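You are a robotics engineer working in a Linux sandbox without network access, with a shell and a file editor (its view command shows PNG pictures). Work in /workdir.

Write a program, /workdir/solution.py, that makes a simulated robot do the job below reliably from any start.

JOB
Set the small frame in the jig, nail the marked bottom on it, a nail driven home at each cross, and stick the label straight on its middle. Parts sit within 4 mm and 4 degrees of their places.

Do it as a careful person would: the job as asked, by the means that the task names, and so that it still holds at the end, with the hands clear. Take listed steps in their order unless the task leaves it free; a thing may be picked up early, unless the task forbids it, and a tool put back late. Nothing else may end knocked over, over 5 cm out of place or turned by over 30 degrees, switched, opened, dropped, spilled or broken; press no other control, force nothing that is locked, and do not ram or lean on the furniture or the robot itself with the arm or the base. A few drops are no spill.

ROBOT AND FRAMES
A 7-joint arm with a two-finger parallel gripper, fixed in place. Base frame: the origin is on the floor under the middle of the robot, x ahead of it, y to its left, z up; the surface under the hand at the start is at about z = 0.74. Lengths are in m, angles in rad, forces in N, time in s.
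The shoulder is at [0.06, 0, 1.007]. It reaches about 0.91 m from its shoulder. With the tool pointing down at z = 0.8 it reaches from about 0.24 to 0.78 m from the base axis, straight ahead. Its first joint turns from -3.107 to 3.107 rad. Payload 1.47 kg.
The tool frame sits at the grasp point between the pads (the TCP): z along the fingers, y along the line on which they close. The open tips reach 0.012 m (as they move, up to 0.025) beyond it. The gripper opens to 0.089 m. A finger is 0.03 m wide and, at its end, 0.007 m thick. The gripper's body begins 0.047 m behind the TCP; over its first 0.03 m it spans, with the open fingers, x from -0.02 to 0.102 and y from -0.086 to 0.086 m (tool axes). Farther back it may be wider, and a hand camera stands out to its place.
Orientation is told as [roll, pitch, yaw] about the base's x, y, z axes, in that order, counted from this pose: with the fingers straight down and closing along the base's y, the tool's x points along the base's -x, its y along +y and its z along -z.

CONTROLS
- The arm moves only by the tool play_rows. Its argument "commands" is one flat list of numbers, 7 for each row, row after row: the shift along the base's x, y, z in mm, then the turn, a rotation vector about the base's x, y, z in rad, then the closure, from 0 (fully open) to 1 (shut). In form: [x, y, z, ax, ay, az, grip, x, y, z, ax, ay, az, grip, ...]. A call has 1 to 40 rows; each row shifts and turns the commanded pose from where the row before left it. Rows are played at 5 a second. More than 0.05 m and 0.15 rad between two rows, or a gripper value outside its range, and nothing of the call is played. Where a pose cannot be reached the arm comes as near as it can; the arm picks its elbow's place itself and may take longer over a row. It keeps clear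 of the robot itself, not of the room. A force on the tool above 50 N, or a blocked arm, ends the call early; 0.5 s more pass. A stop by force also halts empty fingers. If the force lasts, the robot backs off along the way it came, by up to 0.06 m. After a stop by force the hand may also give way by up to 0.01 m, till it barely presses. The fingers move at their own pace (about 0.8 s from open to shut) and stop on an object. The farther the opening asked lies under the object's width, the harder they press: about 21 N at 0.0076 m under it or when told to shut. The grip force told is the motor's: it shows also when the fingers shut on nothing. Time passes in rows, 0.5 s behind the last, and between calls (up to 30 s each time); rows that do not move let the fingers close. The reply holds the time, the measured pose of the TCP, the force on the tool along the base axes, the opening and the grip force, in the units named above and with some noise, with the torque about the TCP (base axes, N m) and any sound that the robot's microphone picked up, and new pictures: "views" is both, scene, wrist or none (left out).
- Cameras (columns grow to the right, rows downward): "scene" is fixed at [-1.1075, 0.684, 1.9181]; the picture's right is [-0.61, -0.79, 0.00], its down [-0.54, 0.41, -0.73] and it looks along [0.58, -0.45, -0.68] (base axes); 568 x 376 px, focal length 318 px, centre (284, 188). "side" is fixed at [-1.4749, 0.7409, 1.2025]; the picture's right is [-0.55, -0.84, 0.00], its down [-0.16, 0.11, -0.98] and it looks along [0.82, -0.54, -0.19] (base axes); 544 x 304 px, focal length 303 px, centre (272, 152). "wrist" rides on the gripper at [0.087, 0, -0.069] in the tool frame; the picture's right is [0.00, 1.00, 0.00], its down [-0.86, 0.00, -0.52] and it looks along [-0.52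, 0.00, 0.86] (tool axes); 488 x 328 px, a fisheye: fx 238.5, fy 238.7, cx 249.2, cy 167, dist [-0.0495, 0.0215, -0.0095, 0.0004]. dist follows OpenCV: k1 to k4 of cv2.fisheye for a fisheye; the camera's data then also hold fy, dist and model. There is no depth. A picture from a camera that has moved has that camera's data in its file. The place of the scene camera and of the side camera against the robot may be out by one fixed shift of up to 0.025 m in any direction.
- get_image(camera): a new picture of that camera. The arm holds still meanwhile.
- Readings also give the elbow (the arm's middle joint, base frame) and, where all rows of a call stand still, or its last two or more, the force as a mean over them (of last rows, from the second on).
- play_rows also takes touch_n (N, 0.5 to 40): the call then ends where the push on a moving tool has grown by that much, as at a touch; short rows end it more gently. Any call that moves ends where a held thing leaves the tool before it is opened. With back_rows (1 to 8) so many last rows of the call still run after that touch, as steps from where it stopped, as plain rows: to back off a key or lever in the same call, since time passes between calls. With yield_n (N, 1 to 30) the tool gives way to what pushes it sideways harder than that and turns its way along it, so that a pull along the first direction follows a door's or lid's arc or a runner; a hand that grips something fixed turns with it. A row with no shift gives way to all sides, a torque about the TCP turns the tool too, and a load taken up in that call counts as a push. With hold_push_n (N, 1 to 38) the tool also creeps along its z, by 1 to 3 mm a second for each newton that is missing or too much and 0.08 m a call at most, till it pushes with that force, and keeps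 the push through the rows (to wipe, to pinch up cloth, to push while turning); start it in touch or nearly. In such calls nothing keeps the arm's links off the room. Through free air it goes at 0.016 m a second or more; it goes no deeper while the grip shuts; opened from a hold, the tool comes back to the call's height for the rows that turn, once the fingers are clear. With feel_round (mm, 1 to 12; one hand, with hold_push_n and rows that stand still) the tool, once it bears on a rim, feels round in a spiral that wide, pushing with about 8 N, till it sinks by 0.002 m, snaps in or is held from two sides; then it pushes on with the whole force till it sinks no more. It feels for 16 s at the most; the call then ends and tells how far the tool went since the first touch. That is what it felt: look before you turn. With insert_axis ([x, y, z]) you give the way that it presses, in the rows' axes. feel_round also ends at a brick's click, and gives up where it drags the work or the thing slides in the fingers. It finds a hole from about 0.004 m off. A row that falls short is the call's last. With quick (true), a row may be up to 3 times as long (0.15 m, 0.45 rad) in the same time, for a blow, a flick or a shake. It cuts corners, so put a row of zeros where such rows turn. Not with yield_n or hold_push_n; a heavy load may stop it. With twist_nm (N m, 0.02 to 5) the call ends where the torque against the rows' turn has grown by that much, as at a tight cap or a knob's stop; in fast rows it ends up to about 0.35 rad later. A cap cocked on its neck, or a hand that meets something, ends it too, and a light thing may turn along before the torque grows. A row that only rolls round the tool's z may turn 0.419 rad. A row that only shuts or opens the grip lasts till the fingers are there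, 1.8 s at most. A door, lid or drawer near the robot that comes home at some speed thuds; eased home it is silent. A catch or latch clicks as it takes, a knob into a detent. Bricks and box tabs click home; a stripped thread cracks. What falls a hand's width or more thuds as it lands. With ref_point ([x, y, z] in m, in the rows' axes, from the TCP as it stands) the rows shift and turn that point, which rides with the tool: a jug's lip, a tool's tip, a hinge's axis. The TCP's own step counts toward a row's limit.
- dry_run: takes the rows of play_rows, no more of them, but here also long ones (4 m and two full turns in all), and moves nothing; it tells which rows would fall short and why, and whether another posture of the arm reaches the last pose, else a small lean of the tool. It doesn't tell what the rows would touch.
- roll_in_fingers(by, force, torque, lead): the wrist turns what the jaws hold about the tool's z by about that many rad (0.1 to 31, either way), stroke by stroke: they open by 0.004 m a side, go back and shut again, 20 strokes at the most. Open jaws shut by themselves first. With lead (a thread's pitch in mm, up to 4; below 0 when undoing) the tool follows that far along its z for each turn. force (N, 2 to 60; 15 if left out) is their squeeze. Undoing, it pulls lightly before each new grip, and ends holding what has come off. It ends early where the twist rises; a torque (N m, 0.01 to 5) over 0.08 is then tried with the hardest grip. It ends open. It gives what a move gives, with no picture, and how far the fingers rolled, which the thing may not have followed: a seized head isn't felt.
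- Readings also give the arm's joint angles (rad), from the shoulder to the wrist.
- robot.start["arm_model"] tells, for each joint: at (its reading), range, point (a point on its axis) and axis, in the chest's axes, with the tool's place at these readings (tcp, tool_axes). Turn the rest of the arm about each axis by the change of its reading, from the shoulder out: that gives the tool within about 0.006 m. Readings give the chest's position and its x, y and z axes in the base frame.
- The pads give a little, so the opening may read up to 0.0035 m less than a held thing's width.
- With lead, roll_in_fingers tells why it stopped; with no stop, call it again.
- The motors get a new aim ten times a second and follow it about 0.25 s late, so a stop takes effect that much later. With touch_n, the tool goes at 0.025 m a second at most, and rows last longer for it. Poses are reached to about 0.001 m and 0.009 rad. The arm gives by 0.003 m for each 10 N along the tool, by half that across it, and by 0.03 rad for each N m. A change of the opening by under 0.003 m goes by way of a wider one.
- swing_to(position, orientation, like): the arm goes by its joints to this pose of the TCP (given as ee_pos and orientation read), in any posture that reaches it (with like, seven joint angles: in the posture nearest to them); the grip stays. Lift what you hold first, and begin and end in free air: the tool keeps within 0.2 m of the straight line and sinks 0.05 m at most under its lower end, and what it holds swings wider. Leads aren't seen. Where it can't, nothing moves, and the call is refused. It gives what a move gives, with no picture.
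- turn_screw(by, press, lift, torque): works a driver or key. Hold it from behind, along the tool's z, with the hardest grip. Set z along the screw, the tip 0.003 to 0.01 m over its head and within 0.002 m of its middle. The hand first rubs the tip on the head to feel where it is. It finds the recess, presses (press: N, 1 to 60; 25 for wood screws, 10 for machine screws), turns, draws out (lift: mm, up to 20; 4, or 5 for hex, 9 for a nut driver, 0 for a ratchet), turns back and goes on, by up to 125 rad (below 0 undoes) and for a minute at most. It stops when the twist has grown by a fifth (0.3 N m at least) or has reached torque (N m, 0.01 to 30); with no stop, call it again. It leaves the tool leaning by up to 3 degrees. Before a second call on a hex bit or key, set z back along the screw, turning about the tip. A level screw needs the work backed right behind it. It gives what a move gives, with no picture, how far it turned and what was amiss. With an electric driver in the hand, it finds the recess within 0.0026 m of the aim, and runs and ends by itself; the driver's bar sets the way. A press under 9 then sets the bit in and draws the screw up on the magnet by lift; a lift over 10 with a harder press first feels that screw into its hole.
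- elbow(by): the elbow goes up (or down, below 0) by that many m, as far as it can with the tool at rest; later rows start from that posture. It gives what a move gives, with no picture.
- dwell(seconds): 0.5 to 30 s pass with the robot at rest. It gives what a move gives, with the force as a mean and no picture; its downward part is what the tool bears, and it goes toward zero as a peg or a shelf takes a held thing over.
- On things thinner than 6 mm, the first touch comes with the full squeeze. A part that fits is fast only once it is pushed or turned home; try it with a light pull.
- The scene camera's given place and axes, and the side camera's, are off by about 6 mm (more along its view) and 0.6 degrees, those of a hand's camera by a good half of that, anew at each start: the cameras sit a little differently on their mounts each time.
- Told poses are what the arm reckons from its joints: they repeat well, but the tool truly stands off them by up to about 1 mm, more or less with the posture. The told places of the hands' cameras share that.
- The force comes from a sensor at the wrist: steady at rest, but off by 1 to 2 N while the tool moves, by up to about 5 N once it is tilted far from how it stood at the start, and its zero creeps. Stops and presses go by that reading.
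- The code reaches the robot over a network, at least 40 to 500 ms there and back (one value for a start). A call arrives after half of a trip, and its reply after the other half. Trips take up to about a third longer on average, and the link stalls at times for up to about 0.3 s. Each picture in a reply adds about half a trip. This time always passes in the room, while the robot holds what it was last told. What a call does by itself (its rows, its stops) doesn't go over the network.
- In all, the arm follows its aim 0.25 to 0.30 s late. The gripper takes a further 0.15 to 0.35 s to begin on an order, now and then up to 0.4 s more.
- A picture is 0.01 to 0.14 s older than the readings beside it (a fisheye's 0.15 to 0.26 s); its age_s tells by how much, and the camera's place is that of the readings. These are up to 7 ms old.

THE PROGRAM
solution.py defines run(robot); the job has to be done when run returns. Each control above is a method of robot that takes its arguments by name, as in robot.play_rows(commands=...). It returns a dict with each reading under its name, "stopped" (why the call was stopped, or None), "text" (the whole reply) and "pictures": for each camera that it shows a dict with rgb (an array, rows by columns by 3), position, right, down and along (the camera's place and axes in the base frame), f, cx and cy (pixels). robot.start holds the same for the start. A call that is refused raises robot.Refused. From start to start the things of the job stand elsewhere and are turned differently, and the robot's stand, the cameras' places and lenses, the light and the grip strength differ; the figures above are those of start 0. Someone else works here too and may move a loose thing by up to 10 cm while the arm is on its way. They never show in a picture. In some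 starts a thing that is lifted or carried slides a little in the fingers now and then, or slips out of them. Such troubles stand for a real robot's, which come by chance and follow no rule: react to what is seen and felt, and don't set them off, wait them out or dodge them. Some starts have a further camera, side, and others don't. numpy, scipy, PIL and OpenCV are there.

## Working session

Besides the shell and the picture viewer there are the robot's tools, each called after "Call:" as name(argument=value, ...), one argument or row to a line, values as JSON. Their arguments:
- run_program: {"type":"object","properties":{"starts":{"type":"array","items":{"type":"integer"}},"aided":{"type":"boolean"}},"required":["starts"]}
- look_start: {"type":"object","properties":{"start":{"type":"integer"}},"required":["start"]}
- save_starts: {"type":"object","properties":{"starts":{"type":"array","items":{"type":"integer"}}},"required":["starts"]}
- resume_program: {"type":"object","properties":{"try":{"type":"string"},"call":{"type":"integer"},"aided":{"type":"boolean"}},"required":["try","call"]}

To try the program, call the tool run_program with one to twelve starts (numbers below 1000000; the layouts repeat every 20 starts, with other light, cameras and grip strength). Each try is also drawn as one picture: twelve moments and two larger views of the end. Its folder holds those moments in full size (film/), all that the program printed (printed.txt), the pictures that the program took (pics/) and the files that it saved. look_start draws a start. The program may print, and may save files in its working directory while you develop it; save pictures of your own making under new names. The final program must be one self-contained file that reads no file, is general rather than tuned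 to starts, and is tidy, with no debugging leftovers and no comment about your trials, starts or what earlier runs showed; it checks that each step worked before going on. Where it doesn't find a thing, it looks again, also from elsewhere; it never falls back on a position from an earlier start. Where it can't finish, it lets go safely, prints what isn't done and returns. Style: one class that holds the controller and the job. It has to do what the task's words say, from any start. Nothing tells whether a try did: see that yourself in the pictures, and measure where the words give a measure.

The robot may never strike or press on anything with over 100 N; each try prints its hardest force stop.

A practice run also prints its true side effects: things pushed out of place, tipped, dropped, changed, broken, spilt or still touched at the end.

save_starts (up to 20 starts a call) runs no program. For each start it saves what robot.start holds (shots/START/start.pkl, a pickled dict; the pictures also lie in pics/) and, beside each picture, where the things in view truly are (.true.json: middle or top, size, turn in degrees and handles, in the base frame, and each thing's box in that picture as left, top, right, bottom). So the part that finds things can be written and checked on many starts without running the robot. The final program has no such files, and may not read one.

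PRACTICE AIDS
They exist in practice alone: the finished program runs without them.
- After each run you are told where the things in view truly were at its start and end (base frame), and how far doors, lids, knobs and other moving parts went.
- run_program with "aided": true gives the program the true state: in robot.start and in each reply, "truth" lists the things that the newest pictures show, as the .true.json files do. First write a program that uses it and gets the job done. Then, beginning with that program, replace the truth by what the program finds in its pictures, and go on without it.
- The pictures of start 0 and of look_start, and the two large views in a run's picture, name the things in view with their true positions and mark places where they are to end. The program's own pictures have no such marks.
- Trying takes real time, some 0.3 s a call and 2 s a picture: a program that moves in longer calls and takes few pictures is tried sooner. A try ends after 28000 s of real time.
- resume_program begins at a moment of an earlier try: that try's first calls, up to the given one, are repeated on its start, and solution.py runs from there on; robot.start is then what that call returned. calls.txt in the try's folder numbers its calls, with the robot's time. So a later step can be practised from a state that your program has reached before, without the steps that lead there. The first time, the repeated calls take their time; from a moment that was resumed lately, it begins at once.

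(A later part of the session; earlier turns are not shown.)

```bash
cd /workdir; cat src/b_geom.py; cat src/d_parts.py
```

```text
def turn(axis, angle=1.0):
    return Rotation.from_rotvec(np.asarray(axis) * angle).as_matrix()


def turn_between(start, end):
    return Rotation.from_matrix(end @ start.T).as_rotvec()


def heading(direction):
    return np.arctan2(direction[1], direction[0])


def level(yaw):
    """The level unit vector with this heading."""
    return np.array([np.cos(yaw), np.sin(yaw), 0.0])


def pointing_down(yaw, pitch=0.0):
    """Tool axes with the camera toward yaw and the fingers pitched from straight down that way."""
    return turn(UP, yaw + np.pi) @ turn([0, 1, 0], pitch) @ TOOL_DOWN


def pointing_along(yaw, dip, camera_side):
    """Tool axes with one finger over the other, pointing toward yaw and dipping by dip."""
    z = np.cos(dip) * level(yaw) - np.sin(dip) * UP
    x = camera_side * level(yaw + np.pi / 2)
    return np.array([x, np.cross(z, x), z]).T


def at(pose, x=0.0, y=0.0, z=0.0):
    """The point with these coordinates in a pose."""
    return pose[0] + pose[1] @ [x, y, z]


def within(pose, point):
    """The coordinates of a point in a pose."""
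    return (point - pose[0]) @ pose[1]


def combine(pose, local):
    """A pose that is given in another one."""
    return at(pose, *local[0]), pose[1] @ local[1]


def relative(pose, other):
    """The other pose as seen from the first."""
    return within(pose, other[0]), pose[1].T @ other[1]


def make_view(picture, opening, mount):
    """A wrist picture with its camera's model and a mask that leaves out the gripper."""
    left, _, right = np.linalg.svd(np.array([picture[k] for k in ("right", "down", "along")]).T)
    rgb = np.asarray(picture["rgb"], np.float32)
    view = SimpleNamespace(
        told=(np.array(picture["position"], float), left @ right), dist=np.array(picture["dist"]),
        focal=np.array([picture["f"], picture["fy"]]),
        centre=np.array([picture["cx"], picture["cy"]]) - 0.5,
        image=cv2.GaussianBlur(np.log(rgb + 12), (0, 0), 0.6), pose=(CAMERA_PLACE, CAMERA_AXES))
    view.free = np.zeros(rgb.shape[:2], np.uint8)
    cv2.circle(view.free, tuple(int(c) for c in view.centre), int(0.97 * view.focal[0]), 1, -1)
    view.free[:2] = view.free[int(view.centre[1] + 0.52 * view.focal[1]):] = 0
    tip = 0.028 - 0.011 * (opening / FULL_OPENING) ** 2
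    outline = [(-0.003, tip), (0.011, tip), (0.03, -0.015), (0.055, -0.05), (-0.008, -0.05)]
    for side in (1, -1):
        corners = [(x, side * (opening / 2 + y), z) for x in (-0.017, 0.017) for y, z in outline]
        cv2.fillConvexPoly(view.free, cv2.convexHull(project(view, corners).astype(np.int32)), 0)
    remount(view, mount)
    return view


def remount(view, mount):
    """Corrects the camera's told pose by a shift and a turn in its own axes."""
    view.pose = (at(view.told, *mount[:3]), view.told[1] @ turn(mount[3:]))


def project(view, points):
    local = within(view.pose, np.asarray(points))
    across = np.hypot(local[..., 0], local[..., 1]) + 1e-12
    angle = np.minimum(np.arctan2(across, local[..., 2]), 1.4)
    radius = angle * np.polyval([*view.dist[::-1], 1], angle ** 2)
    return local[..., :2] * (radius / across)[..., None] * view.focal + view.centre


def pick(image, pixels, method=cv2.INTER_CUBIC):
    pixels = pixels.astype(np.float32)
    return cv2.remap(image, pixels[..., 0], pixels[..., 1], method)


def top_view(views, pose, reach, pitch):
    """The log colours on the plane of a pose, out to reach, and where any view shows them."""
    steps = np.arange(-round(reach / pitch), round(reach / pitch) + 1) * pitch
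    points = pose[0] + steps[None, :, None] * pose[1][:, 0] + steps[:, None, None] * pose[1][:, 1]
    total = weights = 0
    for view in views:
        pixels = project(view, points)
        weight = pick(view.free, pixels, cv2.INTER_NEAREST) / np.linalg.norm(
            points - view.pose[0], axis=-1) ** 8
        total = total + pick(view.image, pixels) * weight[..., None]
        weights = weights + weight
    return (total / (weights[..., None] + 1e-12)).astype(np.float32), weights > 0, points


def candidates(views, part, centre, reach, facing, count=4):
    """The level poses within reach of centre, at its height, where a part's marks show best."""
    pitch = part.pitch * (2 if reach > 0.2 else 1)
    margin = round(np.abs(part.marks).max() / pitch) + 4
    colours, seen, _ = top_view(views, (centre, np.eye(3)), reach + margin * pitch, pitch)
    layers = np.dstack([colours @ part.colour, seen]).astype(np.float32)
    size = len(seen)
    inner = size - 2 * margin
    steps = (np.arange(inner) - inner // 2) * pitch
    near = np.hypot(*np.meshgrid(steps, steps)) < reach
    peaks = []
    for yaw in facing + np.arange(-0.5, 0.5, 1 / 60) * np.pi:
        warp = cv2.getRotationMatrix2D((size // 2, size // 2), np.degrees(yaw), 1)
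        sums = cv2.integral(cv2.warpAffine(layers, warp, (size, size)))

        def mean(rectangle):
            xs, ys = margin + np.sort(np.floor(np.reshape(rectangle, (2, 2)) / pitch + 1)).astype(int)
            corner = [sums[y:y + inner, x:x + inner] for y in ys for x in xs]
            value, count = np.moveaxis(corner[0] - corner[1] - corner[2] + corner[3], -1, 0)
            return np.where(count > 0.5 * np.ptp(xs) * np.ptp(ys), value / (count + 1e-6), np.nan)

        contrasts = np.array([mean(more) - mean(less) for more, less in part.marks])
        score = near * np.nan_to_num(np.minimum(contrasts, 2 * contrasts.min(0)).mean(0))
        highest = (score > part.contrast) & (score == cv2.dilate(score, np.ones((15, 15))))
        peaks += [(score[row, column], centre + turn(UP, yaw) @ [steps[column], steps[row], 0], yaw)
                  for row, column in np.argwhere(highest)]
    poses = []
    for _, position, yaw in sorted(peaks, key=lambda peak: -peak[0]):
        if len(poses) < count and all(np.linalg.norm(position - pose[0]) > 25 * part.pitch for pose in poses):
            poses.append((position, turn(UP, yaw)))
    return poses


def edge_points(boxes):
    """Points along all edges of the boxes, and the direction of the edge at each."""
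    points, directions = [], []
    for box in np.reshape(boxes, (-1, 3, 2)):
        for axis in range(3):
            count = int((box[axis, 1] - box[axis, 0]) / 0.003)
            spans = [np.unique(span) for span in box]
            spans[axis] = np.linspace(*box[axis], count + 2)[1:-1]
            points.append(np.stack(np.meshgrid(*spans), -1).reshape(-1, 3))
            directions.append(np.tile(np.eye(3)[axis], (len(points[-1]), 1)))
    return np.vstack(points), np.vstack(directions)


def in_sight(points, eye, boxes):
    rays = eye - points + 1e-9
    clear = np.ones(len(points), bool)
    for box in np.reshape(boxes, (-1, 3, 2)):
        if np.ptp(box, axis=1).min() > 0:
            low, high = (box[:, 0] + 2e-4 - points) / rays, (box[:, 1] - 2e-4 - points) / rays
            clear &= np.maximum(np.minimum(low, high).max(1), 0) >= np.maximum(low, high).min(1)
    return clear


def find_edges(view, points, directions, reach):
    """For each model point: the pixel of the nearest strong edge, its normal and its strength."""
    pixels = project(view, points)
    along = project(view, points + 0.001 * directions) - pixels
    length = np.linalg.norm(along, axis=1)
    along /= length[:, None] + 1e-9
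    normal = along[:, ::-1] * [1, -1]
    steps = np.arange(-reach - 0.5, reach + 0.51, 0.25)
    lines = pixels[:, None] + normal[:, None] * steps[None, :, None]
    profile = sum(pick(view.image, lines + k * along[:, None]) for k in (-1, 0, 1)) / 3
    slope, steps = np.linalg.norm(profile[:, 4:] - profile[:, :-4], axis=2), steps[2:-2]
    peak = np.argmax(slope * np.exp(-0.5 * (steps / reach) ** 2), axis=1)
    inside = np.clip(peak, 1, len(steps) - 2)
    before, top, after = (slope[np.arange(len(peak)), inside + k] for k in (-1, 0, 1))
    fraction = np.clip(0.5 * (before - after) / np.minimum(before + after - 2 * top, -1e-6), -1, 1)
    usable = pick(view.free, lines, cv2.INTER_NEAREST).all(1) & (length > 0.25)
    edge = pixels + normal * (steps[inside] + 0.25 * fraction)[:, None]
    return edge, normal, np.where(peak == inside, top, 0), usable


def fit(views, part, pose, freedoms="xyw", reaches=(8, 5, 3, 2, 1.5), mount=None):
    """Fits a part's edges to the pictures. Freedoms: shifts x, y, z and turns u, v, w about them.

    Returns the pose, the share of the edges in sight that agree with it, and the camera's mount,
    which is fitted as well if one is given.
    """
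    points, directions = edge_points(part.boxes)
    chosen = ["xyzuvw".index(freedom) for freedom in freedoms]

    def place(values):
        change = np.zeros(6)
        change[chosen] = values[:len(chosen)]
        if mount is not None:
            for view in views:
                remount(view, mount + values[len(chosen):])
        return at(pose, *change[:3]), pose[1] @ turn(change[3:])

    def misses(values):
        position, axes = place(values)
        return np.concatenate([
            ((project(view, position + model @ axes.T) - edge) * normal).sum(1)
            for view, model, edge, normal, _ in found])

    values = np.zeros(len(chosen) + (0 if mount is None else 6))
    for reach in reaches:
        position, axes = place(values)
        found, expected = [], 0
        for view in views:
            edge, normal, strength, usable = find_edges(
                view, position + points @ axes.T, directions @ axes.T, reach)
            usable &= in_sight(points, within((position, axes), view.pose[0]), part.boxes)
            kept = usable & (strength > 0.05)
            found.append((view, points[kept], edge[kept], normal[kept], strength[kept]))
            expected += usable.sum()
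        weights = np.minimum(np.concatenate([entry[-1] for entry in found]) / 0.25, 1)
        if len(weights) < 20:
            return pose, 0.0, mount
        values = least_squares(lambda v: np.r_[misses(v) * weights, 10 * v], values, loss="cauchy",
                               f_scale=0.2 * reach, x_scale=0.001, max_nfev=15).x
    share = (np.abs(misses(values)) < 0.8).sum() / expected
    return place(values), share, None if mount is None else mount + values[len(chosen):]


def search(views, part, centre, reach, facing, freedoms="xyw", least=0.45):
    """The pose of a part near centre, if at least that share of its edges bears it out."""
    fits = [fit(views, part, pose, freedoms) for pose in candidates(views, part, centre, reach, facing)]
    pose, share, _ = max(fits, key=lambda found: found[1], default=(None, 0, None))
    return pose if share >= least else None


def lying_nail(views, model, near):
    """The pose of a nail that each view shows near a point, x toward its wider end, or None."""
    found = [candidates(some, model, near, 0.015, 0) for some in (views, views[:1], views[1:])]
    if not all(found) or any(abs(within(found[0][0], poses[0][0])[1]) > 0.002 for poses in found):
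        return None
    nail = found[0][0]
    marks = top_view(views, nail, 0.02, 0.0005)[0] @ model.colour
    line, beside = (marks[rows].mean(0) - np.median(marks) for rows in ([39, 40, 41], [36, 37, 43, 44]))
    shift = np.argmax(np.convolve(line - 0.5 * np.median(line[25:55]), np.ones(49), "valid"))
    wider = beside[shift + 43:shift + 49].mean() > beside[shift:shift + 6].mean()
    return at(nail, (shift - (17.5 if wider else 14.5)) * 0.0005), nail[1] @ turn(UP, 0 if wider else np.pi)

    # The frame

    def is_seated(self, pose, height):
        """Whether a part lies square and level in the jig, with its top this high over the plate."""
        position, axes = relative(self.jig, pose)
        return (np.all(np.abs(position - [0, 0, height]) < [0.0025, 0.003, 0.003])
                and np.linalg.norm(turn_between(np.eye(3), axes)) < 0.025)

    def set_frame(self):
        frame = self.locate(FRAME)
        for _ in range(5):
            held = self.take_frame(frame)
            if held is not None:
                self.lower_frame(held)
            self.fingers(0.03)
            self.shift(0.07 * UP)
            self.fingers(0)
            frame = (self.locate(FRAME, frame[0]) if held is None
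                     else self.locate(FRAME, self.jig[0], JIG.height))
            if self.is_seated(frame, FRAME.height):
                return
        raise Trouble("the frame does not sit in the jig")

    def take_frame(self, frame):
        """Lifts the frame by its near wall. Returns the tool's pose in the frame's, or None."""
        hold = (np.array([0, -0.055, FINGERTIP - 0.025]), pointing_down(0))
        self.fingers(0.04)
        position, axes = combine(frame, hold)
        self.travel(position + 0.05 * UP, axes)
        if not self.still_lies(FRAME, frame):
            return None
        if not self.move(position, step=0.005, touch_n=4, rest=2):
            return None
        self.fingers(0)
        if not 0.008 < self.opening() < 0.016:
            return None
        grip = relative(self.tool(), frame)
        self.move(np.r_[self.aim[0][:2], self.jig[0][2] + STOP_HEIGHT + 0.06], step=0.02)
        self.move(*self.carrying((at(self.jig, 0, -0.006, STOP_HEIGHT + 0.066), self.jig[1]), grip),
                  step=0.025, rest=3)
        if self.opening() < 0.008:
            return None
        view = self.look()
        fits = [fit([view], FRAME, combine(self.tool(), (grip[0] + [0, 0, slid], grip[1])), "xyzuvw",
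                    (12, 8, 5, 3, 2, 1.5)) for slid in (0, 0.006, 0.012, 0.018)]
        return relative(self.tool(), max(fits, key=lambda found: found[1])[0])

    @staticmethod
    def carrying(pose, grip):
        """The tool's pose that gives a held part this pose."""
        axes = pose[1] @ grip[1].T
        return pose[0] - axes @ grip[0], axes

    def lower_frame(self, grip):
        """Dips one end between the stops, feels for the stop there, levels and lowers the frame."""
        along, away, _ = self.jig[1].T
        corner = np.array([FRAME.boxes[0][1], 0, -FRAME.height])
        grip = (at(grip, *corner), grip[1])
        start = at(self.jig, POCKET[0] - 0.005, -0.006, STOP_HEIGHT)
        tilted = self.jig[1] @ turn([0, 1, 0], 0.07)
        self.settle(*self.carrying((start + 0.008 * UP, tilted), grip))
        self.touch(-0.014 * UP, 3, 0.002)
        self.touch(0.009 * along, 1.5, 0.0005)
        corner = combine(self.tool(), grip)[0] - 0.001 * along
        self.aim = self.tool()
        self.move(*self.carrying((corner, self.jig[1]), grip), step=0.002)
        self.touch(-0.02 * UP, 4, 0.003)
        self.touch(0.012 * away, 3)
        self.shift(-0.001 * away)
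        self.touch(-0.032 * UP, 5, 0.002)

    # The bottom

    def lay_bottom(self):
        bottom = self.locate(BOTTOM)
        for _ in range(3):
            laid = self.carry_bottom(bottom)
            self.stand_upright(self.outward(self.aim[0]))
            self.fingers(0)
            bottom = (self.locate(BOTTOM, self.jig[0], 0.013) if laid
                      else self.locate(BOTTOM, bottom[0]))
            if np.linalg.norm(within(self.jig, bottom[0])[:2]) < 0.05:
                return self.square_bottom(bottom)
        raise Trouble("the bottom could not be brought to the jig")

    def carry_bottom(self, bottom):
        """Takes the bottom by its near edge and lets it down on the frame, far edge first."""
        width, thickness, depth = 2 * BOTTOM.boxes[0][3], -BOTTOM.boxes[0][4], 0.025

        def holding(edge, yaw, dip):
            axes = pointing_along(yaw, dip, 1)
            return edge + (depth - FINGERTIP) * axes[:, 2], axes

        yaw = heading(bottom[1][:, 1])
        joints = np.array([self.outward(bottom[0]) + 0.2, 0.1, 0.2, 2.1, -1.5, 0.8, 0.45])
        self.stand_upright(self.outward(bottom[0]))
        self.swing((at(bottom, 0, -0.13, 0.21), pointing_along(yaw, 0.5, 1)), joints)
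        self.fingers(0.022)
        edge = at(bottom, 0, -width / 2, -thickness / 2)
        position, axes = holding(edge + 0.004 * UP, yaw, 0.3)
        self.move(position - 0.045 * level(yaw) + 0.08 * UP, axes, rest=2)
        if not self.still_lies(BOTTOM, bottom):
            return False
        self.settle(position - 0.045 * level(yaw))
        if self.move(position, step=0.005, touch_n=3):
            self.move(*holding(edge + width * np.sin(0.13) * UP, yaw, 0.13), step=0.003)
            self.fingers(0)
        if not 0.003 < self.opening() < 0.01:
            self.fingers(0.022)
            self.move(position - 0.045 * level(yaw), step=0.01)
            self.shift(0.12 * UP)
            return False

        yaw, dip = heading(self.jig[1][:, 1]), 0.7
        rim = at(self.jig, 0, POCKET[1] - 0.024, FRAME.height)
        slope = pointing_along(yaw, dip, 1)
        near = rim - width * slope[:, 2] + thickness / 2 * np.cross(slope[:, 2], slope[:, 0]) * -1
        self.shift(0.05 * UP, step=0.01)
        self.move(*holding(np.r_[self.aim[0][:2], near[2] + 0.035], yaw, dip), step=0.02)
        self.move(*holding(near + 0.03 * UP, yaw, dip), step=0.025, rest=2)
        if self.opening() < 0.003:
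            return False
        self.touch(-0.04 * UP, 1.5, 0.002)
        self.let_down(rim, yaw, dip, width, depth)
        return True

    def let_down(self, rim, yaw, dip, width, depth):
        """With the far edge on the rim, lowers the near edge on the lower finger and draws it out."""
        axes = pointing_along(yaw, dip, 1)
        under = -np.sin(dip) * level(yaw) - np.cos(dip) * UP
        start = self.tool()[0]
        self.aim = self.tool()

        def near_edge(angle):
            return width * (np.sin(angle) * UP - np.cos(angle) * level(yaw))

        opening = 0.034
        self.fingers(opening)
        base = start - near_edge(dip) - (opening - 0.006) / 2 * under
        self.follow([(base + near_edge(angle), axes) for angle in np.linspace(dip - 0.12, -0.03, 8)],
                    step=0.004)
        self.shift(-0.035 * level(yaw), step=0.005)
        self.shift(0.1 * UP)

    def square_bottom(self, bottom):
        """Pushes the bottom off an end stop and against the far stop, and feels that it lies flat."""
        along, away, _ = self.jig[1].T
        axes = pointing_down(heading(away))
        top = FRAME.height - BOTTOM.boxes[0][4]
        for _ in range(4):
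            x, y, _ = within(self.jig, bottom[0])
            if abs(x) > 0.002:
                side = np.sign(x)
                self.travel(at(self.jig, x + side * 0.125, y, STOP_HEIGHT + 0.0015 + FINGERTIP), axes, 0.11)
                self.touch(-side * along * (abs(x) + 0.0125), 6, 0.002)
                self.shift(0.003 * side * along + 0.02 * UP)
            self.travel(at(self.jig, 0, y - 0.088, top - 0.008 + FINGERTIP), axes, 0.11)
            self.touch((0.02 - y) * away, 5, 0.002)
            self.shift(-0.005 * away)
            heights = [self.feel_height(at(self.jig, x, 0, top), axes) for x in (-0.08, 0.08)]
            bottom = self.locate(BOTTOM, self.jig[0], 0.013)
            if self.is_seated(bottom, top) and np.ptp(heights) < 0.0018:
                self.bottom = (np.r_[bottom[0][:2], np.mean(heights)], turn(UP, heading(bottom[1][:, 0])))
                return
        raise Trouble("the bottom does not lie square on the frame")
```

```bash
cd /workdir; cat src/proxy.py src/t_nails.py build.sh dev/v.sh dev/l.sh dev/logs.sh; ls runs | tail -8; ls runs/086_start260; nproc
```

```text
# ---- development only
import sys, pickle
np.set_printoptions(precision=4, suppress=True, linewidth=170)
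LOG = []
def log(*a):
    LOG.append(' '.join(str(x) for x in a)); open('log.txt', 'w').write('\n'.join(LOG) + '\n')
LOW = {'follow','move','shift','rest','settle','travel','fingers','run','look','swing','look_at','look_down_on','<listcomp>','call','main','<module>','load','do','g','bear','press'}
class Proxy:
    def __init__(s, robot):
        s.r = robot; s.start = robot.start; s.Refused = robot.Refused; s.job = None; s.n = 0; s.last = ''
        if 'arm_model' not in s.start:
            s.start = dict(robot.dwell(seconds=0.5)); s.start['arm_model'] = pickle.load(open('/workdir/shots/0/start.pkl', 'rb'))['arm_model']
    def rel(s, p):
        j = s.job.jig if s.job is not None and s.job.jig is not None else (np.zeros(3), np.eye(3))
        d = (np.array(p) - j[0] * [1, 1, 0]) @ j[1] * 1e3
        return f"({d[0]:.1f},{d[1]:.1f},{d[2]:.1f})", j
    def __getattr__(s, name):
        def call(**k):
            r = getattr(s.r, name)(**k); s.n += 1
            f = sys._getframe(1); who = []
            while f is not None and len(who) < 2:
                if f.f_code.co_name not in LOW and f.f_globals is globals(): who.append(f.f_code.co_name)
                f = f.f_back
            line = f"{s.n} {'<'.join(who)} "
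            if 'ee_pos' in r:
                t, j = s.rel(r['ee_pos']); F = np.array(r.get('mean force', r['force'])) @ j[1]
                line += f"t{r['time_s']:.0f} T{t} F({F[0]:.1f},{F[1]:.1f},{F[2]:.1f}) w{r['gripper_width']*1e3:.1f} g{r['finger_force']:.0f}"
                if name == 'swing_to' or r['stopped']: line += f" q{np.round(r['joint angles'],2)} {(r['stopped'] or '')[:130]}"
                if r.get('heard'): line += f" HEARD {r['heard']}"
                for t in r.get('truth', []):
                    if 'nail' in t['name'] and np.linalg.norm(np.array(t['centre']) - r['ee_pos']) < 0.06 and t['centre'][2] > 0.78: line += f" n{s.rel(t['centre'])[0]}t{t['tilt']}z{t['foot_top_z'][0]}"
            else:
                line += name + ' ' + (r.get('text', '')[:300].replace('\n', '|') if name == 'dry_run' else '')
                for t in r.get('truth', []):
                    if any(n in t['name'] for n in SHOW) and not ('nail' in t['name'] and abs(t['centre'][2] - 0.774) < 0.002):
                        j = s.rel(t['centre']); line += f" | {t['name'].split()[-1]}{j[0]} y{t['yaw']-np.degrees(heading(j[1][1][:,0])):.0f} t{t['tilt']}"
            log(line)
            return r
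        return call
SHOW = ['frame', 'bottom', 'nail', 'paper']
def pose_text(px, pose):
    t, j = px.rel(pose[0]); return f"{t} y{np.degrees(heading(pose[1][:,0])-heading(j[1][:,0])):.1f} t{np.degrees(np.arccos(min(1,pose[1][2,2]))):.1f}"
def spy(px):
    g = globals(); fit0, search0 = g['fit'], g['search']
    def fit1(views, part, *a, **k):
        r = fit0(views, part, *a, **k); log(f"   fit {part.name} {pose_text(px, r[0])} share {r[1]:.2f}", '' if r[2] is None else r[2] * 1e3); return r
    def search1(views, part, *a, **k):
        r = search0(views, part, *a, **k); log(f"   search {part.name}", r and pose_text(px, r)); return r
    g['fit'], g['search'] = fit1, search1
def start(robot):
    px = Proxy(robot); px.job = TrayJob(px); spy(px); return px.job, px
def true_layout(job, robot):
    tr = {t['name']: t for t in robot.start['truth']}
    for t in robot.get_image(camera='scene')['truth']: tr[t['name']] = t
    b = tr['marked bottom']; R = turn(UP, np.radians(b['yaw']))
    job.jig = (np.r_[b['centre'][:2], 0.752] + R @ [0.2995, -0.0603, 0], R)
    return tr
def layout0(job):
    R = turn(UP, np.radians(-45)); job.jig = (np.array([0.154, 0.748, 0.752]) + R @ [0.2995, -0.0603, 0], R)
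    job.closure = max(0, 1 - job.opening() / FULL_OPENING)
def true_nail(job, near, within_=0.03):
    ts = [t for t in job.reply.get('truth', []) if 'nail' in t['name'] and np.linalg.norm((np.array(t['centre']) - near)[:2]) < within_]
    return min(ts, key=lambda t: np.linalg.norm((np.array(t['centre']) - near)[:2])) if ts else None
def fine(job, p, tol=0.00025):
    job.move(p, rest=2)
    for k in range(12):
        e = p - job.tool()[0]
        if abs(e[2]) < tol and np.linalg.norm(e) < 0.0012: break
        job.shift(e * 0.8, rest=1)
    job.aim = (p, job.aim[1])
def keep(job):
    pickle.dump({k: v for k, v in vars(job).items() if k not in ('robot', 'reply') and not callable(v)} | {'joints': job.reply['joint angles']}, open('state.pkl', 'wb'))
def restore(robot):
    import glob
    job, px = start(robot); here = job.tool()[0]
    for f in sorted(glob.glob('/workdir/runs/*/state.pkl'), reverse=True):
        s = pickle.load(open(f, 'rb'))
        if np.abs(np.array(s.pop('joints')) - robot.start['joint angles']).max() < 0.0015: vars(job).update(s); return job, px
    raise RuntimeError('no state')
def spy_nails(job, px, names):
    def spy_on(name):
        f = getattr(job, name)
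        def g(*a):
            n0 = px.n; r = f(*a); job.follow([], rest=1, views='wrist'); tip = at(job.tool(), z=FINGERTIP); t = true_nail(job, tip, 0.03)
            log(f"RES {name} {px.n - n0} calls t{job.reply['time_s']:.0f} ->", r if r is None or isinstance(r, bool) else 'ok', f"w{job.opening()*1e3:.1f} g{job.reply['finger_force']:.0f}", t and f"{px.rel(t['centre'])[0]} t{t['tilt']} {t['foot_top_z']} hand{np.round(within(job.tool(), np.array(t['centre']))*1e3,1)}")
            return r
        setattr(job, name, g)
    for name in names: spy_on(name)
def run(robot):
    job, px = restore(robot)
    spy_nails(job, px, ('start_nail', 'drive_home', 'lift_by_head', 'regrip_at_edge'))
    try: job.nail_bottom()
    except Trouble as e: log('RES TROUBLE', e)
    job.look_down_on(job.jig[0], 0.2); keep(job)
# usage: build.sh [test file]
cd /workdir/src
if [ -z "$1" ]; then cat [a-h]_*.py z_run.py > ../solution.py; else cat [a-h]_*.py proxy.py $1 > ../solution.py; fi
python3 -m py_compile ../solution.py
# v.sh RUN FROM TO: compact lines of a log
grep -v "   fit\|   search" /workdir/runs/$1*/log.txt | sed 's/ q\[.*\] stopped in row/ STOP/; s/: the force on the tool changed.*/ touch/; s/get_image//; s/<nail_bottom//; s/<fetch_stray_nail//; s/start_nail/sn/; s/drive_home/dh/' | cut -c1-${4:-110} | awk -v a=$2 -v b=$3 '($1+0>=a && $1+0<=b) || (/^RES/ && on) {print; on=1} ($1+0>b){on=0}'
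# compact log of the last run; $1: extra grep -v pattern
bash /workdir/dev/logs.sh ${2:-1} | grep -v "find_jig\|survey${1:+\|$1}" | sed 's/ q\[.*\] stopped in row/ STOP/; s/: the force on the tool changed.*/ touch/; s/get_image//' | cut -c1-130
for D in $(ls -d /workdir/runs/* | tail -$1); do echo "=== $(basename $D)"; cat $D/log.txt; done
079_start260
080_start12
081_start5
082_start11
083_start5
084_start260
085_start260
086_start260
calls.txt
film
film.png
log.txt
pics
printed.txt
solution.py
state.pkl
2
```

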